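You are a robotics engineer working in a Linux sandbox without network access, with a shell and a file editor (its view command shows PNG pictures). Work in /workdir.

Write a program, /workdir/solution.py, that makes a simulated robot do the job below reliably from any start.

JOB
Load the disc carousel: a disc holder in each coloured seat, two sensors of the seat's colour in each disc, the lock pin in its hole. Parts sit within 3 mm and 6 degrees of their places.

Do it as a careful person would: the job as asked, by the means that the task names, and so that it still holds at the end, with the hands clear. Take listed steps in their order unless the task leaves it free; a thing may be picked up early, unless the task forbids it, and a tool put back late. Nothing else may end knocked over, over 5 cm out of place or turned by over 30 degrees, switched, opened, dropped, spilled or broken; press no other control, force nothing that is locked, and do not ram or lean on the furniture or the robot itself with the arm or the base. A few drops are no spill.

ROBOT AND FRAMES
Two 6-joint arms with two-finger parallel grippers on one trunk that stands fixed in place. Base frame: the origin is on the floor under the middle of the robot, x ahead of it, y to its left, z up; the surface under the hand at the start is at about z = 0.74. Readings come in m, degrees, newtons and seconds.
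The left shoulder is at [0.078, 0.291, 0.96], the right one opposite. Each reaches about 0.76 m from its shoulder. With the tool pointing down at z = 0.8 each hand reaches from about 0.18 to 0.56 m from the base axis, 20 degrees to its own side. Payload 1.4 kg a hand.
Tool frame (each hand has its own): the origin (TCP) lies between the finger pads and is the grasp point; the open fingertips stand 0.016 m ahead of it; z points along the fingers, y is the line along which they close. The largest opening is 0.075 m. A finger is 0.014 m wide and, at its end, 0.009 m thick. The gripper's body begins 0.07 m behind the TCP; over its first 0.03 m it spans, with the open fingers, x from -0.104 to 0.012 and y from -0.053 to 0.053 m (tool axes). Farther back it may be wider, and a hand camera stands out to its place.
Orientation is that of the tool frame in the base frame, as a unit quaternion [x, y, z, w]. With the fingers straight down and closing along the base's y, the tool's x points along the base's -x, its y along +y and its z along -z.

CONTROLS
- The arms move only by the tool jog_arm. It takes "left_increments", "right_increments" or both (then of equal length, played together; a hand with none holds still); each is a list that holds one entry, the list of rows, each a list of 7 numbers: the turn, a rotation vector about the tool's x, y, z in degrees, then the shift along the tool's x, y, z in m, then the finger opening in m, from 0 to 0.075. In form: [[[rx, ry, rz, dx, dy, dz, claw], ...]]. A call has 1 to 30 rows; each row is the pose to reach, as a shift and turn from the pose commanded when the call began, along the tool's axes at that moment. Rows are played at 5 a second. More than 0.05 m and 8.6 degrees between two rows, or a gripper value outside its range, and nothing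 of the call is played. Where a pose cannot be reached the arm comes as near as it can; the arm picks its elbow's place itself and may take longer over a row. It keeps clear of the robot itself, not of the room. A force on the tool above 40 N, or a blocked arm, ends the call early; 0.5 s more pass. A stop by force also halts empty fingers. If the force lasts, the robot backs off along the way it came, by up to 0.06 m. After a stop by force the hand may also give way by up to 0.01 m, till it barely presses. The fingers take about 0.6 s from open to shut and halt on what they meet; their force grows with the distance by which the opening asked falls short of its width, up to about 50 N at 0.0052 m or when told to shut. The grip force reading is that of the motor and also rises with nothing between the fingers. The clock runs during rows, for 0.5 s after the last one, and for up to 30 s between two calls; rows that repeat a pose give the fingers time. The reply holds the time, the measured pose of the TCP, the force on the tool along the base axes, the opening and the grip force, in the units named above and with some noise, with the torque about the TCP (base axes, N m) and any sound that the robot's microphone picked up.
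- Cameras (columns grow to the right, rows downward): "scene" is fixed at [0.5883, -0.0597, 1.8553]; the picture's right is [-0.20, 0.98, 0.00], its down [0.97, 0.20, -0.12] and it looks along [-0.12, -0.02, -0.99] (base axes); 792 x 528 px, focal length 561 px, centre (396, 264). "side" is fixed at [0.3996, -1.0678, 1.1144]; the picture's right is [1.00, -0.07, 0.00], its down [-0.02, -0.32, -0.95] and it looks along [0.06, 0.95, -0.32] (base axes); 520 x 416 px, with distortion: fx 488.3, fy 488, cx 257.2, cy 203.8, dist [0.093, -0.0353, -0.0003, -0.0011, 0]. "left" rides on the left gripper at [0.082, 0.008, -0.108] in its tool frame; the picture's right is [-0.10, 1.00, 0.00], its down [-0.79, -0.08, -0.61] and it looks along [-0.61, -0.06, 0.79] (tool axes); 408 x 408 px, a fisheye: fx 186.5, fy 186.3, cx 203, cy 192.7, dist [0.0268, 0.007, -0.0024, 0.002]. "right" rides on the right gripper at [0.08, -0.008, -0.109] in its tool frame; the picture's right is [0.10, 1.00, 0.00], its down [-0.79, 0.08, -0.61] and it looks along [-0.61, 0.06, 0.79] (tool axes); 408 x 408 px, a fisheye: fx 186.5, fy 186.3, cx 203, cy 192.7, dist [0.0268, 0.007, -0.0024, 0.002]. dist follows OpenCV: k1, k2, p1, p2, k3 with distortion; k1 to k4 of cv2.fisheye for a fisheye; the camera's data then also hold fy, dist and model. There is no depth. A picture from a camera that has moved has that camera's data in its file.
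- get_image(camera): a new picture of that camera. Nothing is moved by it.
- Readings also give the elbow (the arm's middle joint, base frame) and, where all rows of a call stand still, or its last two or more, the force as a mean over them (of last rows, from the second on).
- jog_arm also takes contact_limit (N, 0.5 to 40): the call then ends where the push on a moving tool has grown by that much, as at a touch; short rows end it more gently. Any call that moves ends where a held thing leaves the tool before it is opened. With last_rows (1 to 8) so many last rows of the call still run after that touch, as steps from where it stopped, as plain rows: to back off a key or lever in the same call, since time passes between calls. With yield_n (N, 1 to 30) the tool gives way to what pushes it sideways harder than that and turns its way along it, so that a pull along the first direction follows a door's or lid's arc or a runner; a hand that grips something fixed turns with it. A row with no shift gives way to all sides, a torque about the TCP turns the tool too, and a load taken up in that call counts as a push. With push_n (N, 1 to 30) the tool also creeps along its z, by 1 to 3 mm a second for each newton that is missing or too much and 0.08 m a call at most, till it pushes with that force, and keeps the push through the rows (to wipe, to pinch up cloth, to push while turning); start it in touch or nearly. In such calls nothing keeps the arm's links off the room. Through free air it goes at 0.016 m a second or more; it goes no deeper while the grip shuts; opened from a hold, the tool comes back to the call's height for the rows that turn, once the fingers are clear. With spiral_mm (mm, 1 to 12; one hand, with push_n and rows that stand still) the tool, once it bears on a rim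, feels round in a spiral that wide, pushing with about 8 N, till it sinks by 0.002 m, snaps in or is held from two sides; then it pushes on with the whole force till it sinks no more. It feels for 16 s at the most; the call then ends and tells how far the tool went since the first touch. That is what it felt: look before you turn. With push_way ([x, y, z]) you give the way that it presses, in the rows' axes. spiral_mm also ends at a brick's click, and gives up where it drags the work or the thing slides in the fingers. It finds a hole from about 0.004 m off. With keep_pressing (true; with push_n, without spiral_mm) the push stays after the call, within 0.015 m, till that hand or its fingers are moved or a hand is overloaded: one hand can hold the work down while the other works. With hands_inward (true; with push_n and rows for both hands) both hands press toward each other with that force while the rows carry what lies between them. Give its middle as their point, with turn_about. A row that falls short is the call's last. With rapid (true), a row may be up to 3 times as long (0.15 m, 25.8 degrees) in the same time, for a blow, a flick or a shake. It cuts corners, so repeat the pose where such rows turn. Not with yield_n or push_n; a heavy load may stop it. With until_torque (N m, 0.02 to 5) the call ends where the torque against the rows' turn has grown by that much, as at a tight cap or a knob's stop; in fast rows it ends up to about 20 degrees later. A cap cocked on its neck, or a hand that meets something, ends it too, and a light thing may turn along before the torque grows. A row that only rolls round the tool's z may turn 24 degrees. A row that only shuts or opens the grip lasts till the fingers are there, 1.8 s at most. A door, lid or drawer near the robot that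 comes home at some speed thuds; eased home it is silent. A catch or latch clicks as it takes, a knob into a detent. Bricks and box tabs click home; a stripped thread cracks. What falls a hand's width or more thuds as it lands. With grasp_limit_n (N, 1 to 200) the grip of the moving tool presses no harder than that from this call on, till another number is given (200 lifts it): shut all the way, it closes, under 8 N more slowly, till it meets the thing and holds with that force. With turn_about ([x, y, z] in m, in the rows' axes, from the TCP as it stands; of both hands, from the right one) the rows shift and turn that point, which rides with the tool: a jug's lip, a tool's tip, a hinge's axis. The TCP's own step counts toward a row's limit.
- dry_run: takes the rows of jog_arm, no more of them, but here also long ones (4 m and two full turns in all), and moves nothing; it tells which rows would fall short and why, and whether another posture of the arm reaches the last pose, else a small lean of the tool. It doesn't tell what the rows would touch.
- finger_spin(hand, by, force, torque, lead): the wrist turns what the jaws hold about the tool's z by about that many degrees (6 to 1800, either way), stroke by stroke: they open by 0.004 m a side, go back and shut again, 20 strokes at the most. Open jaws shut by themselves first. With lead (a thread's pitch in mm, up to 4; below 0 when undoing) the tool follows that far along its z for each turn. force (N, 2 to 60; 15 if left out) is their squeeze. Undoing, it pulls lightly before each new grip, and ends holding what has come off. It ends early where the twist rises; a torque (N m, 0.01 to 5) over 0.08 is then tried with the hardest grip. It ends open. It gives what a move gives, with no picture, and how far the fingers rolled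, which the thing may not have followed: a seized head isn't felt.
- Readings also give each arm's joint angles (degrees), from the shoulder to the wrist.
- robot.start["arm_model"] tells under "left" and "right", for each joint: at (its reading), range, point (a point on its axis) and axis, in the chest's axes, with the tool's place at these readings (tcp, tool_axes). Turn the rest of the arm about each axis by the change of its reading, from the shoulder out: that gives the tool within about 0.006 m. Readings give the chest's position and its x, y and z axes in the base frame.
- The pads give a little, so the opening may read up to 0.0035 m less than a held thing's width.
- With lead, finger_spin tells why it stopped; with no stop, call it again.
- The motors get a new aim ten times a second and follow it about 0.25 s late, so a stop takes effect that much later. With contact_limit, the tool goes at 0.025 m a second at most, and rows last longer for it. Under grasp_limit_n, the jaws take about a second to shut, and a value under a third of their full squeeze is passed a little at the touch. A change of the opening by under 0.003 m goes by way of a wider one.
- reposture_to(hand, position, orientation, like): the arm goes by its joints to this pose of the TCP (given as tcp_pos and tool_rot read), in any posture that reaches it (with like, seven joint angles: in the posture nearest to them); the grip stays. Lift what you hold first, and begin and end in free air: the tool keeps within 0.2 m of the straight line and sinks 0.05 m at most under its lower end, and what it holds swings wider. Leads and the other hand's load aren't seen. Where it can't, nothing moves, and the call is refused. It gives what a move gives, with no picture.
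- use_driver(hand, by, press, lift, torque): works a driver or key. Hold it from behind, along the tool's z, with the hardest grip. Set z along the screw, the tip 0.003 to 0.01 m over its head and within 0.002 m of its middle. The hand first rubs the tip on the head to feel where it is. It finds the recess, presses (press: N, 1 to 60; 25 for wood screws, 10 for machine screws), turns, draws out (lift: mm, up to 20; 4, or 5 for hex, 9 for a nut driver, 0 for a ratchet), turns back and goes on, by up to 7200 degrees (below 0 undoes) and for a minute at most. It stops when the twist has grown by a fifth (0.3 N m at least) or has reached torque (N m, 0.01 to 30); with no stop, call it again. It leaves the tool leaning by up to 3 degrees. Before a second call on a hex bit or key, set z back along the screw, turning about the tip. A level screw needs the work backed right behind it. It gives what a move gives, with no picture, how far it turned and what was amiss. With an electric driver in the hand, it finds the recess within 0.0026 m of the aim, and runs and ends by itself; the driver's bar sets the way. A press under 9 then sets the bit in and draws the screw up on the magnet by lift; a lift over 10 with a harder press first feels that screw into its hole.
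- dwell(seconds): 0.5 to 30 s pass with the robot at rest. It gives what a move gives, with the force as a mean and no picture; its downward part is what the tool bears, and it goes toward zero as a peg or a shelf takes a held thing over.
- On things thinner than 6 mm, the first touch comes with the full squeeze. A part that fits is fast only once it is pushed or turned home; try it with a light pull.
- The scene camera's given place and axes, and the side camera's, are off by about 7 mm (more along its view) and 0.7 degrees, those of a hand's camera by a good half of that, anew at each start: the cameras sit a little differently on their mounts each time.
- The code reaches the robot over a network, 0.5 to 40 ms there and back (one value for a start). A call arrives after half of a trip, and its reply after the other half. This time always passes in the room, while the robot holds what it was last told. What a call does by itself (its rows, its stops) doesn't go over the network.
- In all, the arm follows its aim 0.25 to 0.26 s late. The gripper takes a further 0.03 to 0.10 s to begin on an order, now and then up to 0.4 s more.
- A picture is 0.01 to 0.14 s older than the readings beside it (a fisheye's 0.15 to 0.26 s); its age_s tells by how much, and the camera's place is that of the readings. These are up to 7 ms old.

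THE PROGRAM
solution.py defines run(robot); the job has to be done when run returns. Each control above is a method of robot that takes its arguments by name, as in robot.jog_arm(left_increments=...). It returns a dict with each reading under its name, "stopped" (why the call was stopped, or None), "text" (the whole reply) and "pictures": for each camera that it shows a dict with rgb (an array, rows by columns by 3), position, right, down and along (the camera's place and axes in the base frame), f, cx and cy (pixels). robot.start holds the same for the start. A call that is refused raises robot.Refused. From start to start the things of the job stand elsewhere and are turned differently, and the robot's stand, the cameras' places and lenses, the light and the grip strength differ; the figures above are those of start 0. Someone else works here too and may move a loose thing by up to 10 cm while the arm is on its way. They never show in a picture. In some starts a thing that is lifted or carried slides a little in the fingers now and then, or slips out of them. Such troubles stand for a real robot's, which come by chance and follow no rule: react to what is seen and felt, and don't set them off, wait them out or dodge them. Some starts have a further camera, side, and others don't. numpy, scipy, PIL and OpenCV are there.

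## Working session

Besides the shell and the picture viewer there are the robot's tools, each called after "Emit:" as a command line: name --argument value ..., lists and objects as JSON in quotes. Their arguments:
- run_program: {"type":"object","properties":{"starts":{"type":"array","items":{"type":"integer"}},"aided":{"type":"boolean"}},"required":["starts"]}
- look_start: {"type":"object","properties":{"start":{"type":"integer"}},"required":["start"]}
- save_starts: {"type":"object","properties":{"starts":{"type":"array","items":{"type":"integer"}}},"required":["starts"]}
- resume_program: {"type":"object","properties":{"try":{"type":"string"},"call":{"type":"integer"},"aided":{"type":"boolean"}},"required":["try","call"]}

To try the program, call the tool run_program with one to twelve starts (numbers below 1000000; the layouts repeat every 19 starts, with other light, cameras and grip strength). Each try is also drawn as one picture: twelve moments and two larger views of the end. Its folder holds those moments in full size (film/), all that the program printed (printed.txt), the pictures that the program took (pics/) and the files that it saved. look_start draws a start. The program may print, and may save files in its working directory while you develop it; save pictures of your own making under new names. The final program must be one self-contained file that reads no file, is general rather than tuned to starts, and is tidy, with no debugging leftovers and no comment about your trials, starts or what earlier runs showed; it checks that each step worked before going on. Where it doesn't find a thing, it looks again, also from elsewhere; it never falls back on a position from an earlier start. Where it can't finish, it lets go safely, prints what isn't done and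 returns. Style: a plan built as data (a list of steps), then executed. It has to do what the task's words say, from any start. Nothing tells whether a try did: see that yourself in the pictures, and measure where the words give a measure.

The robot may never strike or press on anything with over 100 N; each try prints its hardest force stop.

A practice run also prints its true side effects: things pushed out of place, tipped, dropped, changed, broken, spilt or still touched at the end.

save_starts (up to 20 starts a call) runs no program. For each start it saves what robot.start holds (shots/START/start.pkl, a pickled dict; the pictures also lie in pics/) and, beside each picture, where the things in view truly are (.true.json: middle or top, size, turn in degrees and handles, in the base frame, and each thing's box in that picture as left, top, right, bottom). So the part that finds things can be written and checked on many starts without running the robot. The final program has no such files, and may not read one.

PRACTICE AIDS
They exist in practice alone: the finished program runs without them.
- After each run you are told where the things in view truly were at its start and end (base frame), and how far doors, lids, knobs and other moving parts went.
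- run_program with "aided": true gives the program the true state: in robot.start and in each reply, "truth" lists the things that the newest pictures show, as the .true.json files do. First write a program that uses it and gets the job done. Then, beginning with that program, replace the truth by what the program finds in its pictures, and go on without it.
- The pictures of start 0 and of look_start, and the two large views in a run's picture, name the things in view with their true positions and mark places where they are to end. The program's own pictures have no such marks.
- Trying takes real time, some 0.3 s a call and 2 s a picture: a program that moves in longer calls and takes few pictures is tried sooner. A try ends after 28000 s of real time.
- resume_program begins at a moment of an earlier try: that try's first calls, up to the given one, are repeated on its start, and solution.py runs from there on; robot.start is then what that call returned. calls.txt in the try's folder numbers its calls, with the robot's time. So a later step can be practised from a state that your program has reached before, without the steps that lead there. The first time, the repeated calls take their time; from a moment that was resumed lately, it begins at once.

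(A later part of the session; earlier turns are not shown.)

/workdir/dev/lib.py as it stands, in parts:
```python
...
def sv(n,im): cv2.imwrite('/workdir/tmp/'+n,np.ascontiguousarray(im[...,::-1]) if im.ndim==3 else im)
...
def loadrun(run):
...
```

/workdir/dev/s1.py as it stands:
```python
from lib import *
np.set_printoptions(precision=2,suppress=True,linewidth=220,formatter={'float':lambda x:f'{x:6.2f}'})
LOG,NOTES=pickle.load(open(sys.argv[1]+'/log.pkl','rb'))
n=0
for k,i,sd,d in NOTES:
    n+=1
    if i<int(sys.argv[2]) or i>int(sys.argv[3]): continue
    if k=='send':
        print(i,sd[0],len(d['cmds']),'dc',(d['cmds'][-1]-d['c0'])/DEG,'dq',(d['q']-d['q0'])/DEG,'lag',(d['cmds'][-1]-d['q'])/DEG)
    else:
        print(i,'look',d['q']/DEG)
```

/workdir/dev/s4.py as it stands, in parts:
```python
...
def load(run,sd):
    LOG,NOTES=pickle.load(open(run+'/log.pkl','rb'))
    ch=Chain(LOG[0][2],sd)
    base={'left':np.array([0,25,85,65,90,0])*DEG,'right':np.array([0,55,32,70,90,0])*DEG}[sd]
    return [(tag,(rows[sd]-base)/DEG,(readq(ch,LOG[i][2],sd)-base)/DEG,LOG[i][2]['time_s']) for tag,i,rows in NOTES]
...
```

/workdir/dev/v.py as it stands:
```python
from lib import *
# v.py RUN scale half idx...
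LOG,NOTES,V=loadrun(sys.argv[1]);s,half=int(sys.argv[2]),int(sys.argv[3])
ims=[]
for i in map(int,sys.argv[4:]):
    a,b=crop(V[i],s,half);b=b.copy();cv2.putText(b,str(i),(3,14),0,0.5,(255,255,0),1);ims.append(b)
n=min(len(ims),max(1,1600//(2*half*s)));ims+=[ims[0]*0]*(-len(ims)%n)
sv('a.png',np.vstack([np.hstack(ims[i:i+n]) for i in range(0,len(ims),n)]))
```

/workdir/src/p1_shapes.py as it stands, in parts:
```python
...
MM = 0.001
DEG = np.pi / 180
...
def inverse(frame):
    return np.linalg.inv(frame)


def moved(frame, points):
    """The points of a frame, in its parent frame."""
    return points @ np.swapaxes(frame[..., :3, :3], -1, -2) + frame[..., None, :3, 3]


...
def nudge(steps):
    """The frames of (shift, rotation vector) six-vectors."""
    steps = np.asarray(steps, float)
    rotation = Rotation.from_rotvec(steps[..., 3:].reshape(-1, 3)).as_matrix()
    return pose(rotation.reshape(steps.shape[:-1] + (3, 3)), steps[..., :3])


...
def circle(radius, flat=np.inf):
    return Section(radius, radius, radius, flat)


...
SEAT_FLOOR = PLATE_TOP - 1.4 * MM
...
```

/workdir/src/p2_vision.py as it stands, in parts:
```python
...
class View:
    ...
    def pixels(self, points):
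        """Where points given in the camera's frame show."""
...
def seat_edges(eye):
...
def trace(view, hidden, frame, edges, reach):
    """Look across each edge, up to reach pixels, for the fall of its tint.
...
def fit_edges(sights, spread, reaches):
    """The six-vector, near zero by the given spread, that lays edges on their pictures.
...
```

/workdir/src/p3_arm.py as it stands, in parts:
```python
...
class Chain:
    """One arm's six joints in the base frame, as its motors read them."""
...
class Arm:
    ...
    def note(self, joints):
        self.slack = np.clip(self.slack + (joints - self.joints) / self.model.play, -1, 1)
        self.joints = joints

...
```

View /workdir/tmp/a.png

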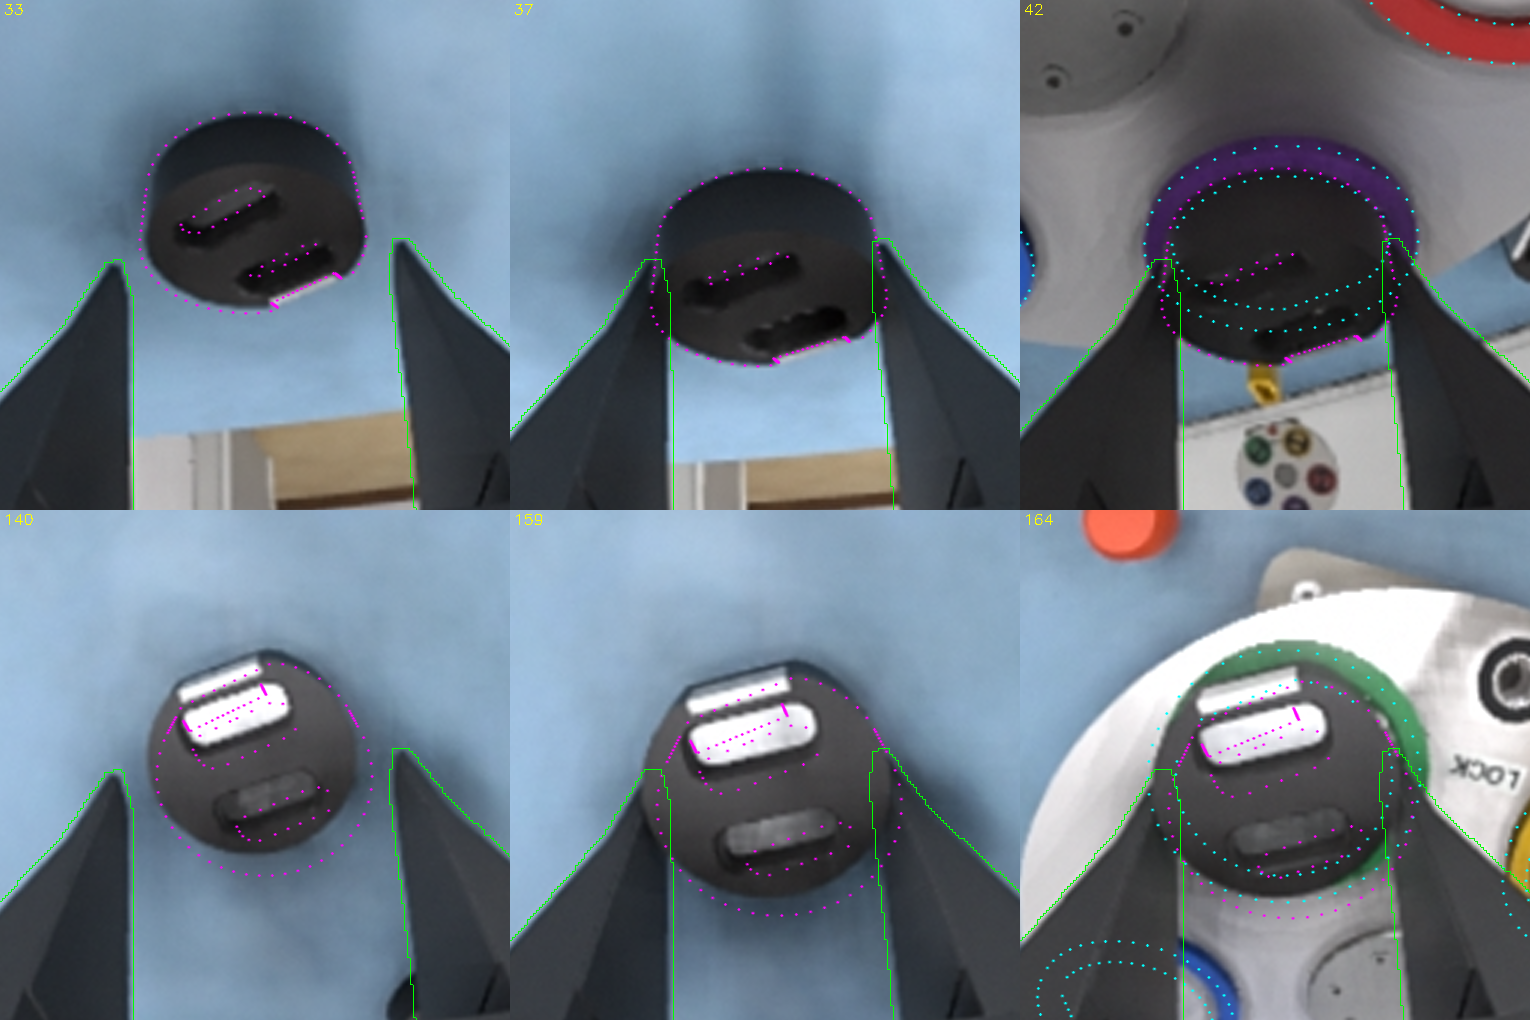

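```bash
cd /workdir; export OMP_NUM_THREADS=1 OPENBLAS_NUM_THREADS=1
sed -i 's/    else:$/    elif k=="look":/' dev/s1.py; python3 dev/s1.py runs/011_start2 139 158; python3 dev/s1.py runs/011_start2 221 231;python3 dev/s1.py runs/011_start2 324 332; python3 - <<'E'
import pickle
LOG,N=pickle.load(open('/workdir/runs/011_start2/log.pkl','rb'))
for i in (141,147,224): print(LOG[i][2]['text'][:900],'\n')
LOG,N=pickle.load(open('/workdir/runs/011_start1/log.pkl','rb'))
for i in (123,125,127,136): print(i,LOG[i][0],LOG[i][2]['text'][:500],'\n')
E
```

```text
139 look [ 17.13  72.34  31.17  73.47  98.20 -105.71]
140 l 3 dc [  0.38   4.94   2.00  -5.01   1.24   1.54] dq [  0.42   1.69   4.21  -6.02   0.39   0.80] lag [  0.23   2.20  -2.49   1.00   0.58   0.39]
141 look [ 17.51  74.14  35.14  67.52  98.54 -104.90]
142 l 1 dc [  0.26   4.95 -10.58   7.14   0.00   6.24] dq [  0.25   5.33 -10.53   6.93   0.15   6.19] lag [  0.28   1.71  -2.29   1.14   0.47   0.43]
143 l 1 dc [  0.02  -0.57   1.77  -2.90   0.00  -1.28] dq [ -0.01   0.26   2.19  -2.89   0.08  -0.51] lag [  0.30   0.88  -2.71   1.13   0.39  -0.34]
144 l 1 dc [  0.03   0.00  -0.42   1.50   0.00   1.07] dq [  0.05  -0.45  -0.72   1.50   0.00   0.41] lag [  0.28   1.32  -2.41   1.12   0.39   0.32]
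145 l 1 dc [  0.00  -0.18   0.43  -0.19   0.00  -1.06] dq [  0.12   0.11  -0.22  -0.03   0.22  -0.41] lag [  0.16   1.03  -1.76   0.96   0.17  -0.33]
146 l 1 dc [ -0.80   0.00   0.07  -0.05   0.00   1.09] dq [ -0.35   0.03   1.44  -0.66  -0.07   0.28] lag [ -0.29   1.00  -3.14   1.57   0.25   0.49]
147 l 1 dc [ -0.02   0.00  -0.03  -0.04   0.00   0.00] dq [  0.01  -0.01  -0.02  -0.02   0.06  -0.00] lag [ -0.32   1.01  -3.15   1.55   0.19   0.49]
148 l 1 dc [ -0.02   0.00   0.00  -0.00   0.00   0.00] dq [ -0.01   0.00  -0.01  -0.01   0.00  -0.01] lag [ -0.32   1.00  -3.14   1.56   0.18   0.50]
149 l 1 dc [ -0.01   0.00   0.00  -0.00   0.00   0.00] dq [ -0.15   0.06   0.03  -0.09  -0.02  -0.06] lag [ -0.18   0.95  -3.18   1.65   0.20   0.56]
150 l 2 dc [  0.85   6.99 -11.09   4.76  -0.97   0.25] dq [  0.44   2.97  -5.52   2.08  -0.48   0.70] lag [  0.23   4.97  -8.75   4.33  -0.29   0.10]
151 l 1 dc [ -0.89  -3.83   8.23  -5.70   0.00  -1.19] dq [ -0.39   0.37   0.12  -1.33   0.04  -0.64] lag [ -0.27   0.77  -0.64  -0.03  -0.33  -0.44]
152 l 1 dc [  0.00   0.00  -0.53   1.45   0.00   0.00] dq [  0.04  -0.62   0.87   0.57   0.06   0.04] lag [ -0.31   1.39  -2.05   0.85  -0.39  -0.48]
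153 l 1 dc [  0.00  -0.25   0.81  -0.15   0.00   0.00] dq [ -0.02   0.01   0.41  -0.58   0.01  -0.03] lag [ -0.29   1.13  -1.64   1.28  -0.40  -0.46]
154 l 1 dc [  0.00   0.00  -0.03  -0.27   0.00   0.00] dq [  0.00   0.01   0.01   0.01  -0.00   0.00] lag [ -0.29   1.13  -1.68   1.01  -0.40  -0.46]
155 l 1 dc [  0.00   0.00  -0.00   0.00   0.00   0.00] dq [  0.00   0.00   0.00   0.00   0.00   0.00] lag [ -0.29   1.13  -1.68   1.01  -0.40  -0.46]
156 l 1 dc [  0.00   0.00   0.00   0.00   0.00   0.00] dq [  0.00   0.00   0.00   0.00   0.00   0.00] lag [ -0.29   1.13  -1.68   1.01  -0.40  -0.46]
157 l 1 dc [  0.00   0.00   0.00   0.00   0.00   0.00] dq [  0.00  -0.00   0.01   0.01  -0.00   0.01] lag [ -0.30   1.13  -1.69   0.99  -0.40  -0.47]
158 l 1 dc [  0.00   0.00  -0.00   0.01   0.00   0.00] dq [  0.00   0.61  -1.71   0.98   0.00  -0.00] lag [ -0.30   0.52   0.02   0.02  -0.40  -0.47]
221 l 4 dc [ -0.76   7.24  -3.64   0.36  -2.18  -3.19] dq [ -0.21   6.53  -3.20  -0.43  -1.19  -2.61] lag [ -0.14   1.15  -1.52   0.78  -0.69  -0.63]
222 look [ 16.84  78.17  28.30  53.44  55.57 -57.97]
223 l 1 dc [ -0.76  10.58 -21.81  15.48  -2.41  -7.90] dq [ -0.53   1.48  -3.69   5.43  -2.29  -7.81] lag [ -0.30  10.22 -19.63  10.86  -0.77  -0.65]
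224 l 1 dc [  0.00   4.01  -8.18   4.40   0.00  -0.18] dq [ -0.17  -2.23   6.30  -3.99  -0.13  -0.51] lag [ -0.13  16.46 -34.11  19.24  -0.64  -0.32]
225 l 1 dc [  0.87  -5.21  10.61  -5.31   0.00   0.00] dq [  0.35   2.01  -6.02   4.58   0.05  -0.16] lag [  0.38   9.24 -17.48   9.35  -0.68  -0.15]
226 l 1 dc [ -0.00   4.95 -10.05   5.03   0.00   1.01] dq [  0.01  -1.21   4.78  -3.32  -0.12   0.36] lag [  0.38  15.40 -32.30  17.70  -0.57   0.50]
227 l 1 dc [ -0.01  -4.22   8.57  -4.31   0.00   0.00] dq [  0.01   2.38  -6.85   4.51   0.02  -0.00] lag [  0.36   8.80 -16.89   8.88  -0.59   0.50]
228 l 1 dc [  0.00   7.12 -14.49   7.37   0.00   0.00] dq [  0.00  -4.79  12.06  -7.60   0.07   0.00] lag [  0.36  20.71 -43.43  23.84  -0.66   0.50]
229 l 1 dc [  0.00 -10.20  20.76 -10.57   0.00   0.00] dq [ -0.04   5.70 -14.50   8.59   0.09  -0.02] lag [  0.40   4.81  -8.17   4.69  -0.75   0.52]
230 l 1 dc [ -0.01  15.20 -30.99  15.79   0.00   0.00] dq [ -0.15 -10.08  24.39 -14.11   0.12   0.00] lag [  0.54  30.09 -63.54  34.59  -0.87   0.52]
231 l 6 dc [  0.04 -13.89  31.81 -17.93   0.00   0.04] dq [  0.23  11.16 -22.38  11.63  -0.30   0.62] lag [  0.34   5.04  -9.35   5.03  -0.57  -0.06]
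324 look [ 31.86  26.55 103.43  46.36  89.66  92.12]
325 r 1 dc [ -0.11   0.00   0.00   0.00   0.00   0.74] dq [ -0.19   0.06  -0.00   0.05  -0.02   0.17] lag [ -0.24   0.41   0.29  -0.22   0.28   0.60]
326 r 1 dc [  0.00   0.00   0.00   0.00   0.00   0.07] dq [ -0.01  -0.02   0.03  -0.01   0.02   0.33] lag [ -0.23   0.42   0.26  -0.21   0.26   0.34]
327 r 1 dc [  0.79   0.00   0.00   0.00   0.00   0.00] dq [  0.37   0.04  -0.02  -0.00  -0.02   0.18] lag [  0.19   0.38   0.28  -0.21   0.28   0.16]
328 r 1 dc [  0.00   0.00   0.00   0.00   0.00  -0.84] dq [  0.02   0.01  -0.02   0.00  -0.02  -0.11] lag [  0.17   0.37   0.29  -0.21   0.30  -0.57]
329 r 1 dc [ -0.79   0.00   0.00   0.00   0.00  -0.08] dq [ -0.36  -0.07   0.09  -0.07   0.01  -0.17] lag [ -0.26   0.44   0.20  -0.14   0.29  -0.48]
330 r 1 dc [  0.00  -1.53   0.00   0.00   0.00  -0.26] dq [ -0.10  -0.12  -0.11  -0.01  -0.01  -0.60] lag [ -0.16  -0.98   0.32  -0.13   0.30  -0.14]
331 r 1 dc [  0.83   0.00   0.00   0.00   0.00   1.25] dq [  0.46   0.08  -0.06   0.03   0.17   0.94] lag [  0.22  -1.06   0.37  -0.16   0.13   0.18]
332 r 1 dc [  0.07   0.00   0.00   0.00   0.00  -0.88] dq [  0.00  -0.02   0.01   0.02  -0.06  -0.45] lag [  0.28  -1.04   0.36  -0.17   0.19  -0.26]
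time_s: 201.3
left_tcp_pos: [0.5991, 0.199, 0.7754]
left_tool_rot: [0.847, 0.526, 0.066, -0.04]
left_contact_force: [-9.4, 4.1, 1.2]
left_torque: [-0.07, -0.04, -0.04]
left_width: 0.0723
left_gripper_force: 0.0
left_joint angles: [17.7, 79.4, 0.0, 24.6, 74.5, 98.7, -98.7]
left_elbow: [0.3255, 0.2133, 1.0071]
right_tcp_pos: [0.1467, -0.5789, 0.9698]
right_tool_rot: [0.544, 0.838, -0.019, 0.025]
right_contact_force: [-0.5, -0.3, -0.1]
right_torque: [-0.01, 0.03, 0.02]
right_width: 0.075
right_gripper_force: 0.1
right_joint angles: [-72.0, 10.5, 0.0, 94.9, 71.0, 89.8, -6.0]
right_elbow: [0.0823, -0.3652, 1.2182]
left joints allow a turn about the tool's z of: [10.0, 0.0]
chest position: [-0.0, -0.0001, 0.9601]
chest axes: [[1.0, 0.0, 0.0], [0.0, 1.0, 0.0], [0.0, 0.0, 1.0]] 

time_s: 205.6
left_tcp_pos: [0.5975, 0.2022, 0.7643]
left_tool_rot: [0.848, 0.525, 0.064, -0.045]
left_contact_force: [-3.2, 0.4, -1.2]
left_torque: [-0.01, -0.01, -0.03]
left_width: 0.0723
left_gripper_force: 0.1
left_joint angles: [17.6, 79.4, 0.0, 27.3, 72.4, 99.0, -98.9]
left_elbow: [0.3261, 0.2155, 1.0083]
right_tcp_pos: [0.1467, -0.5789, 0.9698]
right_tool_rot: [0.544, 0.838, -0.019, 0.025]
right_contact_force: [1.0, -0.3, -0.6]
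right_torque: [-0.03, 0.01, 0.01]
right_width: 0.075
right_gripper_force: 0.1
right_joint angles: [-72.0, 10.5, 0.0, 94.9, 71.0, 89.8, -6.0]
right_elbow: [0.0823, -0.3652, 1.2182]
left joints allow a turn about the tool's z of: [10.0, 0.0]
chest position: [-0.0, -0.0001, 0.9601]
chest axes: [[1.0, 0.0, 0.0], [0.0, 1.0, 0.0], [0.0, 0.0, 1.0]] 

time_s: 273.6
left_tcp_pos: [0.5964, 0.071, 0.7791]
left_tool_rot: [0.655, 0.675, -0.227, 0.253]
left_contact_force: [-7.9, 2.5, 0.7]
left_torque: [0.05, -0.08, 0.04]
left_width: 0.0718
left_gripper_force: 0.0
left_joint angles: [16.5, 79.4, 0.0, 24.9, 59.5, 53.2, -66.5]
left_elbow: [0.3272, 0.2212, 1.0099]
right_tcp_pos: [0.1465, -0.5782, 0.9701]
right_tool_rot: [0.544, 0.838, -0.018, 0.026]
right_contact_force: [0.2, -0.3, -0.2]
right_torque: [-0.07, 0.0, -0.01]
right_width: 0.075
right_gripper_force: 0.2
right_joint angles: [-72.0, 10.4, 0.0, 94.9, 71.0, 89.8, -6.0]
right_elbow: [0.0828, -0.362, 1.2201]
left joints allow a turn about the tool's z of: [50.0, 0.0]
chest position: [-0.0, -0.0001, 0.9601]
chest axes: [[1.0, 0.0, 0.0], [0.0, 1.0, 0.0], [0.0, 0.0, 1.0]] 

123 jog_arm time_s: 170.5
left_tcp_pos: [0.2245, 0.1342, 0.8156]
left_tool_rot: [-0.568, 0.823, 0.008, 0.013]
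left_contact_force: [0.1, 0.0, 2.4]
left_torque: [0.03, 0.05, -0.03]
left_width: 0.0719
left_gripper_force: 0.0
left_joint angles: [36.1, 2.4, 0.0, 142.7, 35.3, 91.8, 105.2]
left_elbow: [0.0828, 0.2836, 1.2244]
right_tcp_pos: [0.1606, -0.5592, 0.9669]
right_tool_rot: [0.514, 0.857, -0.024, -0.038]
right_contact_force: [-0.6, -0.2, -0.9]
right_torque: [-0.03, -0.02, 0.02]
right_width: 0.0751
right_gr 

125 jog_arm time_s: 171.4
left_tcp_pos: [0.2241, 0.1347, 0.8122]
left_tool_rot: [-0.568, 0.823, 0.01, 0.013]
left_contact_force: [-1.3, 1.8, 1.0]
left_torque: [0.05, 0.0, 0.03]
left_width: 0.0719
left_gripper_force: 0.0
left_joint angles: [35.9, 3.1, 0.0, 143.0, 34.6, 91.7, 105.2]
left_elbow: [0.0897, 0.2817, 1.2241]
left hand out of reach, approached as far as the arm can: row 1 (row 1: the arm would meet the robot's body; short by 0.006 m and 1.0 degrees)
right_tcp_pos: [0.1606, -0.5592, 0.9669]
right_too 

127 jog_arm time_s: 172.2
left_tcp_pos: [0.2238, 0.1345, 0.8122]
left_tool_rot: [-0.568, 0.823, 0.01, 0.013]
left_contact_force: [0.3, 0.2, 1.1]
left_torque: [0.03, 0.01, 0.01]
left_width: 0.0719
left_gripper_force: 0.1
left_joint angles: [36.0, 3.0, 0.0, 143.0, 34.6, 91.8, 105.2]
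left_elbow: [0.0897, 0.2817, 1.2241]
left hand out of reach, approached as far as the arm can: row 1 (row 1: the arm would meet the robot's body; short by 0.004 m and 0.0 degrees)
right_tcp_pos: [0.1606, -0.5592, 0.9669]
right_too 

136 jog_arm time_s: 180.3
left_tcp_pos: [0.2255, 0.1329, 0.7983]
left_tool_rot: [-0.566, 0.825, 0.012, 0.012]
left_contact_force: [0.2, 0.7, 1.5]
left_torque: [0.05, 0.01, -0.02]
left_width: 0.0719
left_gripper_force: 0.1
left_joint angles: [36.1, 6.5, 0.0, 143.5, 30.9, 91.7, 105.0]
left_elbow: [0.1019, 0.2688, 1.2192]
left hand out of reach, approached as far as the arm can: row 1 (row 1: the arm would meet the robot's body; short by 0.003 m and 0.0 degrees)
right_tcp_pos: [0.1605, -0.5592, 0.9669]
right_t 
```

```bash
cd /workdir; export OMP_NUM_THREADS=1 OPENBLAS_NUM_THREADS=1
cat > dev/u2.py <<'E'
from lib import *
np.set_printoptions(precision=2,suppress=True,linewidth=220,formatter={'float':lambda x:f'{x:6.2f}'})
for run in sys.argv[1:]:
    LOG,NOTES=pickle.load(open(run+'/log.pkl','rb'))
    ch={s:Chain(LOG[0][2],s) for s in ('left','right')}
    print(ch['left'].limits.T/DEG)
    for k,i,sd,d in NOTES:
        if k=='send' and len(d['cmds'])==1 and np.allclose(d['cmds'][0],d['c0'],atol=1e-9):
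            print(i-1,sd[0],'op',round(d['opening']*1000),'q',(d['q']/DEG)[1:4],'lag0',(d['c0']-d['q0'])/DEG,'dq',(d['q']-d['q0'])/DEG)
E
python3 dev/u2.py runs/011_start2 runs/011_start1 | cut -c1-170
```

```text
[[-148.00 -88.00   2.00 -88.00   2.00 -118.00]
 [173.00 118.00 175.00  88.00 178.00 118.00]]
36 l op 0 q [ 38.04 105.92  30.02] lag0 [  0.30   1.05  -0.67   0.27   0.64   0.47] dq [  0.08   0.28  -0.22   0.26   0.30   0.04]
59 l op 0 q [ 66.81  38.49  55.09] lag0 [  0.34   1.12  -1.05   0.37  -0.56  -0.07] dq [  0.00   0.00   0.00   0.00   0.00   0.00]
60 l op 0 q [ 66.82  38.49  55.08] lag0 [  0.34   1.12  -1.05   0.37  -0.56  -0.07] dq [  0.01   0.00  -0.01  -0.01  -0.00   0.00]
90 l op 65 q [ 66.56  39.78  52.45] lag0 [  0.30  -0.51   0.17  -0.18   0.45  -0.32] dq [ -0.00  -0.07   0.11   0.00  -0.02  -0.10]
101 l op 0 q [ 56.78  71.05  52.15] lag0 [  0.33   0.91  -0.55   0.79   0.39  -0.47] dq [  0.03   0.05  -0.05   0.08  -0.03  -0.25]
112 l op 0 q [ 48.13  76.01  55.21] lag0 [ -0.15   1.10   0.30  -0.64  -0.39  -0.40] dq [  0.03  -0.07   0.09  -0.06  -0.00   0.04]
113 l op 65 q [ 48.05  76.07  54.56] lag0 [ -0.18   1.17   0.21  -0.59  -0.39  -0.44] dq [  0.01  -0.09   0.07  -0.64   0.06  -0.21]
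121 l op 0 q [ 33.61 115.24  31.43] lag0 [ -0.13   1.01   0.12  -0.34  -0.24   0.29] dq [  0.03   0.19  -0.03  -0.02   0.08   0.12]
134 l op 61 q [ 37.46  94.23  47.37] lag0 [  0.14   1.02  -0.16  -0.51   0.35   0.37] dq [ -0.05  -0.06   0.01  -0.01  -0.08   0.04]
155 l op 72 q [ 82.22  23.20  72.99] lag0 [ -0.29   1.13  -1.68   1.01  -0.40  -0.46] dq [  0.00   0.00   0.00   0.00   0.00   0.00]
156 l op 72 q [ 82.22  23.21  73.00] lag0 [ -0.29   1.13  -1.68   1.01  -0.40  -0.46] dq [  0.00  -0.00   0.01   0.01  -0.00   0.01]
158 l op 0 q [ 82.78  22.05  73.54] lag0 [ -0.30   0.52   0.02   0.02  -0.40  -0.47] dq [ -0.00  -0.04   0.55  -0.45  -0.03  -0.13]
201 l op 0 q [ 65.71  43.29  74.98] lag0 [ -0.30  -0.65  -0.84   0.62  -0.36   0.60] dq [ -0.01  -0.01  -0.00  -0.01  -0.02  -0.01]
202 l op 0 q [ 65.71  43.29  74.98] lag0 [ -0.28  -0.64  -0.83   0.63  -0.34   0.61] dq [  0.00   0.00   0.00   0.00   0.00   0.00]
203 l op 0 q [ 65.69  43.29  74.99] lag0 [ -0.28  -0.64  -0.83   0.63  -0.34   0.61] dq [  0.00  -0.01   0.00   0.01   0.01   0.06]
215 l op 65 q [ 65.01  43.88  74.75] lag0 [ -0.24  -1.14  -0.04   0.25   0.31   0.13] dq [  0.02  -0.50   0.40  -0.01   0.13   0.18]
239 l op 0 q [ 82.55  22.39  59.35] lag0 [  0.29   1.74  -1.15   1.96  -0.19  -0.23] dq [  0.01   0.27   0.92   0.77  -0.08  -0.02]
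251 l op 0 q [ 48.29  79.51  14.13] lag0 [ -0.27   0.43   0.39  -0.97  -0.23  -0.45] dq [ -0.01   0.01  -0.01  -0.01   0.00  -0.00]
253 l op 0 q [ 48.29  79.51  14.13] lag0 [ -0.27   0.42   0.40  -0.97  -0.23  -0.45] dq [  0.00   0.00   0.00   0.00   0.00   0.00]
306 l op 65 q [ 48.61  78.74  14.65] lag0 [  0.19  -1.15  -0.27   0.41   0.12  -0.48] dq [  0.03  -0.02   0.00   0.02   0.04  -0.12]
317 r op 0 q [ 22.83 129.33  24.22] lag0 [ -0.19   0.72   0.07  -0.17  -0.32   0.31] dq [  0.00  -0.01   0.01  -0.06   0.01   0.17]
335 r op 18 q [ 27.71 104.80  42.81] lag0 [ -0.06   0.82   0.69  -0.38   0.20   0.37] dq [  0.05  -0.00   0.10  -0.17  -0.02   0.12]
347 r op 0 q [ 14.52 141.61  20.48] lag0 [  0.26  -0.89   0.35  -0.65   0.25   0.31] dq [  0.19  -0.00  -0.03  -0.00   0.07   0.09]
359 r op 0 q [ 24.05 110.42  41.59] lag0 [  0.28   0.94   0.25  -0.33   0.69   0.34] dq [ -0.11   0.04  -0.13   0.12  -0.01  -0.14]
360 r op 18 q [ 24.28 110.41  41.59] lag0 [  0.39   0.90   0.38  -0.45   0.70   0.48] dq [  0.09   0.23  -0.01  -0.00   0.26   0.03]
372 l op 0 q [ 59.84  58.45  59.73] lag0 [  0.11   1.14  -0.59   0.45   0.32  -0.46] dq [  0.01   0.01   0.02  -0.10   0.03   0.01]
388 l op 29 q [ 37.24  95.61  45.20] lag0 [  0.29   0.89   0.38  -0.60   0.27   0.14] dq [  0.07   0.00   0.10  -0.26   0.12   0.03]
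[[-148.00 -88.00   2.00 -88.00   2.00 -118.00]
 [173.00 118.00 175.00  88.00 178.00 118.00]]
42 l op 0 q [ 67.71  48.11  63.20] lag0 [  0.26  -1.13  -0.06  -0.18  -0.18   0.12] dq [  0.06  -0.31   0.41  -0.49  -0.12  -0.03]
60 l op 65 q [ 62.84  46.97  69.26] lag0 [ -0.28   0.46   0.36  -0.67  -0.44  -0.37] dq [  0.16  -0.02  -0.02  -0.02   0.09   0.02]
74 l op 0 q [ 44.50  94.08  42.10] lag0 [  0.25   0.33   0.12  -0.18   0.19   0.46] dq [  0.00   0.05  -0.00   0.01  -0.04   0.00]
87 l op 65 q [ 39.01  92.14  49.09] lag0 [ -0.31   0.91   0.49  -0.59  -0.29  -0.34] dq [ -0.06   0.33  -0.02  -0.11  -0.08   0.02]
99 l op 0 q [ 13.24 147.73  19.11] lag0 [  0.41   0.76   0.33  -0.64   0.49   0.51] dq [ -0.03   0.08  -0.00  -0.00  -0.03  -0.07]
120 l op 65 q [ 37.68  93.45  48.77] lag0 [  0.22   0.70   0.61  -0.76   0.43   0.25] dq [ -0.07  -0.05  -0.01   0.08  -0.07  -0.03]
129 l op 72 q [  3.13 142.94  34.52] lag0 [  0.81   6.00   4.71 -10.35  -0.94   1.54] dq [ -0.00   0.03  -0.02   0.02  -0.00  -0.00]
131 l op 72 q [  3.14 142.95  34.52] lag0 [  0.81   5.95   4.72 -10.36  -0.94   1.55] dq [  0.00   0.00   0.00   0.00   0.00   0.00]
132 l op 72 q [  3.15 142.94  34.54] lag0 [  0.81   5.95   4.72 -10.36  -0.94   1.55] dq [  0.00   0.02  -0.02   0.02   0.01   0.00]
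134 l op 72 q [  3.17 142.95  34.53] lag0 [  0.81   5.94   4.73 -10.38  -0.94   1.54] dq [  0.01   0.01   0.01  -0.01  -0.00   0.00]
138 l op 72 q [  6.57 143.46  30.82] lag0 [  0.78   6.00   5.25 -11.18  -0.94   1.79] dq [  0.00   0.00   0.00   0.00   0.00   0.00]
139 l op 72 q [  6.57 143.47  30.82] lag0 [  0.78   6.00   5.25 -11.18  -0.94   1.79] dq [  0.01  -0.01   0.01   0.01  -0.01   0.00]
142 l op 72 q [  6.58 143.49  30.82] lag0 [  0.79   6.00   5.23 -11.18  -0.94   1.79] dq [  0.01  -0.01   0.01   0.01  -0.01   0.00]
144 l op 0 q [  6.56 143.60  30.65] lag0 [  0.78   6.00   5.22 -11.18  -0.93   1.79] dq [ -0.15  -0.01   0.11  -0.16  -0.24   0.08]
156 r op 72 q [ 65.97  43.59  69.60] lag0 [  0.86   0.75   3.41  -3.05   0.27  -1.33] dq [  0.00   0.02  -0.03   0.02   0.00   0.00]
164 r op 72 q [ 67.21  43.21  69.10] lag0 [  0.95   1.09   4.70  -4.61  -0.22  -1.48] dq [  0.00   0.00   0.00   0.00   0.00   0.00]
165 r op 72 q [ 67.23  43.18  69.12] lag0 [  0.95   1.09   4.70  -4.61  -0.22  -1.48] dq [  0.00   0.02  -0.03   0.02   0.00   0.00]
167 r op 72 q [ 67.24  43.19  69.13] lag0 [  0.95   1.07   4.72  -4.63  -0.22  -1.48] dq [  0.00   0.00   0.00   0.00   0.00   0.00]
168 r op 0 q [ 67.21  43.71  68.61] lag0 [  0.95   1.07   4.72  -4.63  -0.22  -1.48] dq [ -0.02  -0.03   0.51  -0.52  -0.12  -0.11]
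189 r op 72 q [ 50.21  50.40  77.50] lag0 [  2.28  12.37   8.74 -18.73   0.94   9.28] dq [  0.00   0.00   0.00   0.00   0.00   0.00]
190 r op 0 q [ 50.20  50.90  77.01] lag0 [  2.28  12.37   8.74 -18.73   0.94   9.28] dq [ -0.01  -0.00   0.51  -0.49   0.01  -0.13]
213 r op 0 q [ 30.69  77.97  68.31] lag0 [  4.70  29.60  -9.75 -16.82   1.52  15.72] dq [ -0.05   0.01  -0.01  -0.01   0.02   0.16]
```

```bash
cd /workdir; export OMP_NUM_THREADS=1 OPENBLAS_NUM_THREADS=1
python3 dev/v.py 011_2 5 40 313 318 323 333 353 358 362 368 373 378 386 390
```

```text
(no output)
```

View /workdir/tmp/a.png

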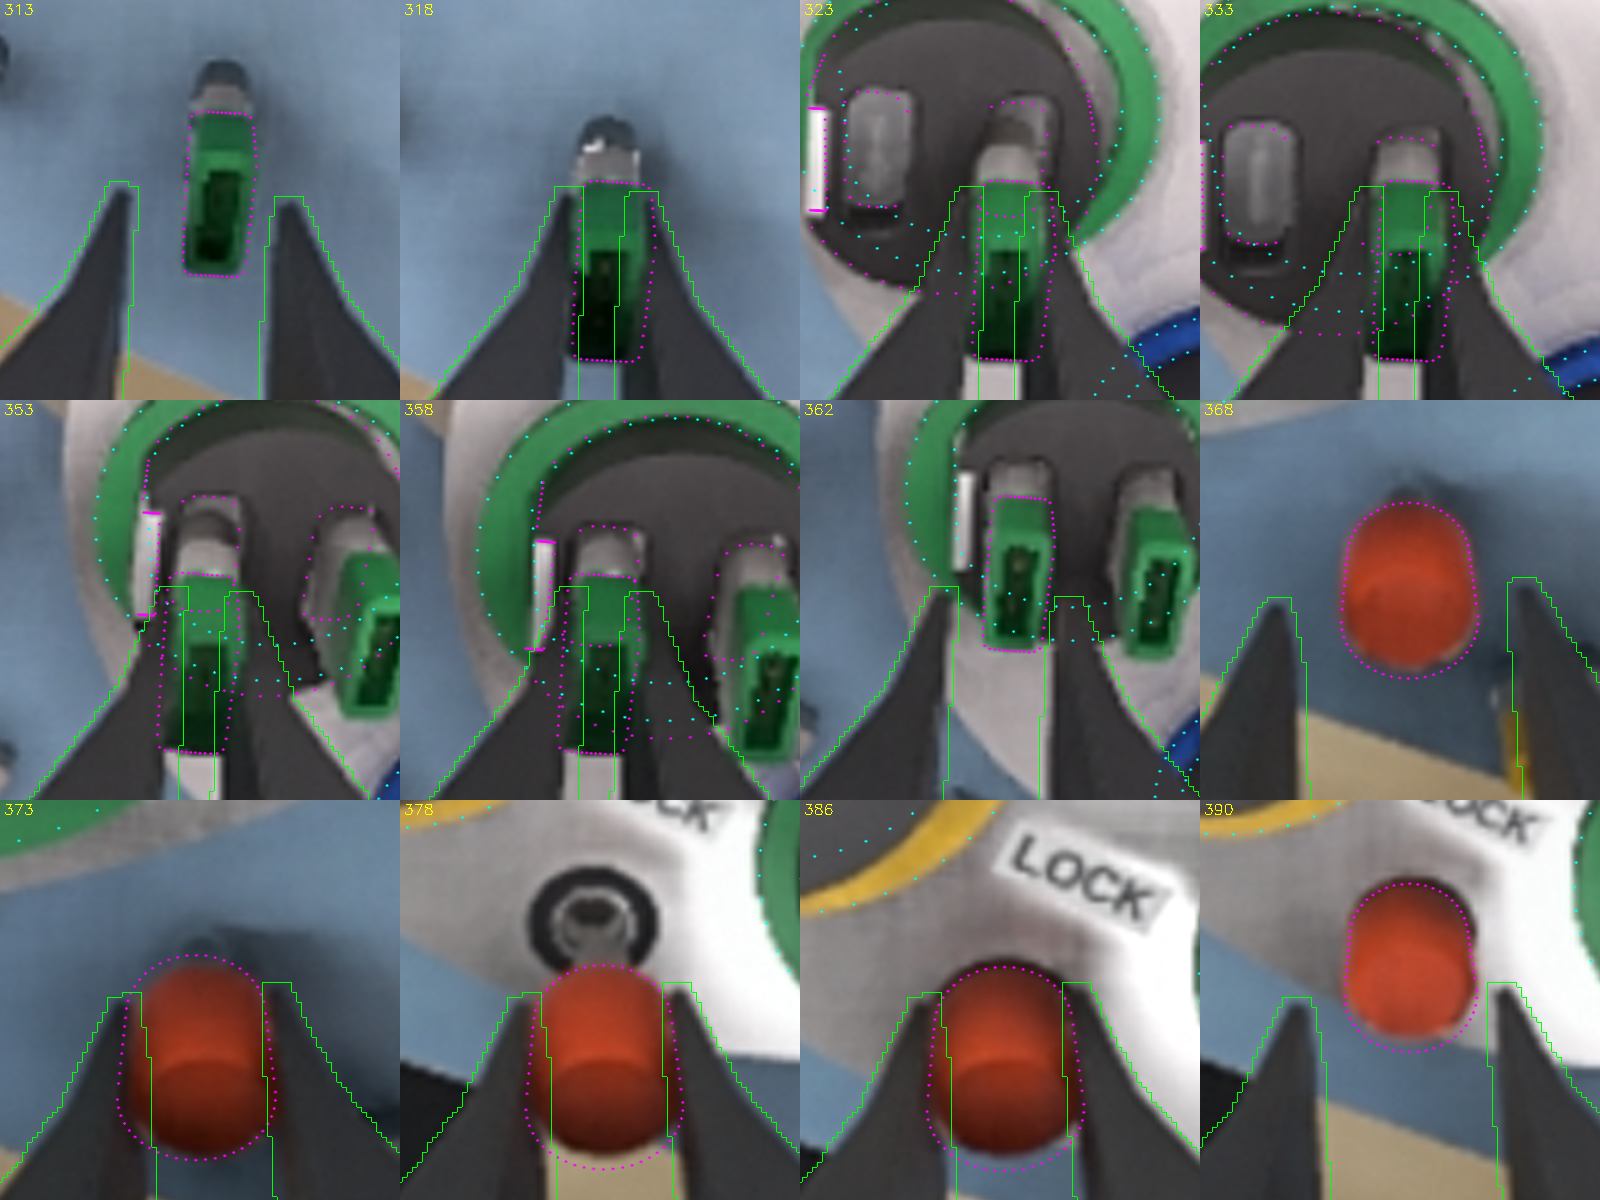

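```bash
cd /workdir; grep -n -i -B1 -A6 "dry" dev/exp*.py | head -50; grep -h -i "short\|reach" runs/00[2-5]*/printed.txt | cut -c1-400 | sort | uniq | head -12; python3 - <<'E'
import pickle
LOG,N=pickle.load(open('/workdir/runs/011_start2/log.pkl','rb'))
print([ (k,type(v).__name__) for k,v in LOG[36][2].items()])
print(LOG[40][2].keys(), LOG[40][2]['text'][:600]); print(LOG[40][2]['truth'][:2] if 'truth' in LOG[40][2] else None)
print(LOG[41][2]['truth'][:3])
E
```

```text
dev/exp3.py-34-                rows.append([float(v) for v in [*Rot.from_matrix(D[:3,:3]).as_rotvec(degrees=True),*D[:3,3],R.w]])
dev/exp3.py:35:            print(y+20,z,call(robot,'dry_run',right_increments=[rows])['text'][:330])
110 0.77 right hand would fall short: row 4, 5, 6, 7, 8, 9, 10, 11, 12, 13 (row 4: the arm would meet the robot's body; short by 0.018 m and 0.0 degrees; no clear posture reaches the last pose from here)
110 0.82 right hand would fall short: row 4, 5, 6, 7, 8, 9, 10, 11, 12, 13 (row 4: the arm would meet the robot's body; short by 0.01 m and 0.0 degrees; no clear posture reaches the last pose from here)
110 0.9 every row is in reach
20 0.77 right hand would fall short: row 7, 8, 9, 10, 11, 12, 13 (row 7: the arm would meet the robot's body; short by 0.014 m and 0.0 degrees; no clear posture reaches the last pose from here)
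20 0.82 right hand would fall short: row 7, 8, 9, 10, 11, 12, 13 (row 7: the arm would meet the robot's body; short by 0.012 m and 0.0 degrees; no clear posture reaches the last pose from here)
20 0.9 every row is in reach
65 0.77 right hand would fall short: row 5, 6, 7, 8, 9, 10, 11, 12, 13 (row 5: the arm would meet the robot's body; short by 0.006 m and 0.0 degrees; no clear posture reaches the last pose from here)
65 0.82 right hand would fall short: row 5, 6, 7, 8, 9, 10, 11, 12, 13 (row 5: the arm would meet the robot's body; short by 0.004 m and 0.0 degrees; no clear posture reaches the last pose from here)
65 0.9 every row is in reach
every row is in reach
unreachable [ 0.3  -0.68  0.96] -10.6558006741904
unreachable [ 0.3  -0.68  0.96] -57.29577951308232
[('stopped', 'NoneType'), ('text', 'str'), ('time_s', 'float'), ('left_tcp_pos', 'list'), ('left_tool_rot', 'list'), ('left_contact_force', 'list'), ('left_mean force', 'list'), ('left_torque', 'list'), ('left_width', 'float'), ('left_gripper_force', 'float'), ('left_joint angles', 'list'), ('left_elbow', 'list'), ('right_tcp_pos', 'list'), ('right_tool_rot', 'list'), ('right_contact_force', 'list'), ('right_mean force', 'list'), ('right_torque', 'list'), ('right_width', 'float'), ('right_gripper_force', 'float'), ('right_joint angles', 'list'), ('right_elbow', 'list'), ("left joints allow a turn about the tool's z of", 'list'), ('chest position', 'list'), ('chest axes', 'list'), ('truth', 'list'), ('pictures', 'dict')]
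dict_keys(['stopped', 'text', 'taken', 'truth', 'pictures']) taken
[{'name': 'disc holder', 'centre': [0.608, 0.067, 0.75], 'size': [0.058, 0.054, 0.02], 'yaw': -32.0, 'tilt': 0, 'foot_top_z': [0.74, 0.76]}, {'name': 'green-top sensor', 'centre': [0.302, -0.5, 0.758], 'size': [0.028, 0.011, 0.036], 'yaw': -155.0, 'tilt': 0, 'foot_top_z': [0.74, 0.776]}]
[{'name': 'disc holder', 'centre': [0.608, 0.067, 0.75], 'size': [0.058, 0.054, 0.02], 'yaw': -32.0, 'tilt': 0, 'foot_top_z': [0.74, 0.76]}, {'name': 'green-top sensor', 'centre': [0.302, -0.5, 0.758], 'size': [0.028, 0.011, 0.036], 'yaw': -155.0, 'tilt': 0, 'foot_top_z': [0.74, 0.776]}, {'name': 'green-top sensor', 'centre': [0.278, -0.297, 0.758], 'size': [0.028, 0.011, 0.036], 'yaw': 38.0, 'tilt': 0, 'foot_top_z': [0.74, 0.776]}]
```

```bash
cd /workdir; export OMP_NUM_THREADS=1 OPENBLAS_NUM_THREADS=1
python3 - <<'E'
import sys;sys.path.insert(0,'dev')
from lib import *
LOG,NOTES,V=loadrun('011_2')
ims=[]
for i,c in ((42,(235,75)),(107,(200,80)),(127,(200,80)),(378,(205,190)),(390,(205,190)),(321,(190,170)),(337,(195,190)),(311,(208,185))):
    v=V[i];h=32
    ims.append(cv2.resize(v.lens['rgb'][c[1]-h:c[1]+h,c[0]-h:c[0]+h],None,fx=6,fy=6,interpolation=cv2.INTER_CUBIC))
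sv('a.png',np.vstack([np.hstack(ims[:4]),np.hstack(ims[4:])]))
E
cat > dev/g1.py <<'E'
from lib import *
import lib
G=lib.__dict__
VS=[]
for r in sys.argv[1:]:
    LOG,NOTES,V=loadrun(r)
    VS+=[v for i,v in V.items() if i<30 and v.note['fit'][2]>250]
print(len(VS))
def setp(p):
    G['RING'],G['SEAT']=circle(p[0]),circle(p[1],flat=p[2]);G['PLATE_TOP']=SEAT_FLOOR+p[3]*MM;G['RING_TOP']=SEAT_FLOOR+p[4]*MM
def cost(p):
    setp(p);c=[]
    for v in VS:
        fit=fit_edges([(v,v.hidden,lambda s:inverse(v.frame@nudge(s)),seat_edges)],np.array([5*MM]*3+[DEG]*3),(2,1.5))
        F=inverse(v.frame@nudge(fit.steps))
        pts,pix,nor,n=trace(v,v.hidden,F,seat_edges(inverse(F)[:3,3]),1.5)
        m=((v.pixels(moved(F,pts))-pix)*nor).sum(1);c.append(np.minimum(m**2,0.36).mean())
    return np.mean(c)
p=np.array([37.2,30.1,26.6,1.4,3.9])
for sweep in range(5):
    for k in range(len(p)):
        d=np.eye(len(p))[k]*(0.2 if k<3 else 0.5);a,b,c=cost(p-d),cost(p),cost(p+d)
        if a+c>2*b: p=p+d*np.clip(1.3*(a-c)/(2*(a+c-2*b)),-2,2)
    print(p.round(2),np.sqrt(b),flush=True)
E
python3 dev/g1.py 011_1 011_2
```

```text
24
[37.27 30.04 26.64  1.63  3.95] 0.2399195338486149
[37.29 30.08 26.62  1.67  3.98] 0.23953647529291716
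[37.29 30.08 26.65  1.67  3.98] 0.23952819808843498
[37.3  30.08 26.62  1.68  3.96] 0.23967330885200608
[37.3  30.08 26.65  1.67  3.96] 0.2395255753016982
```

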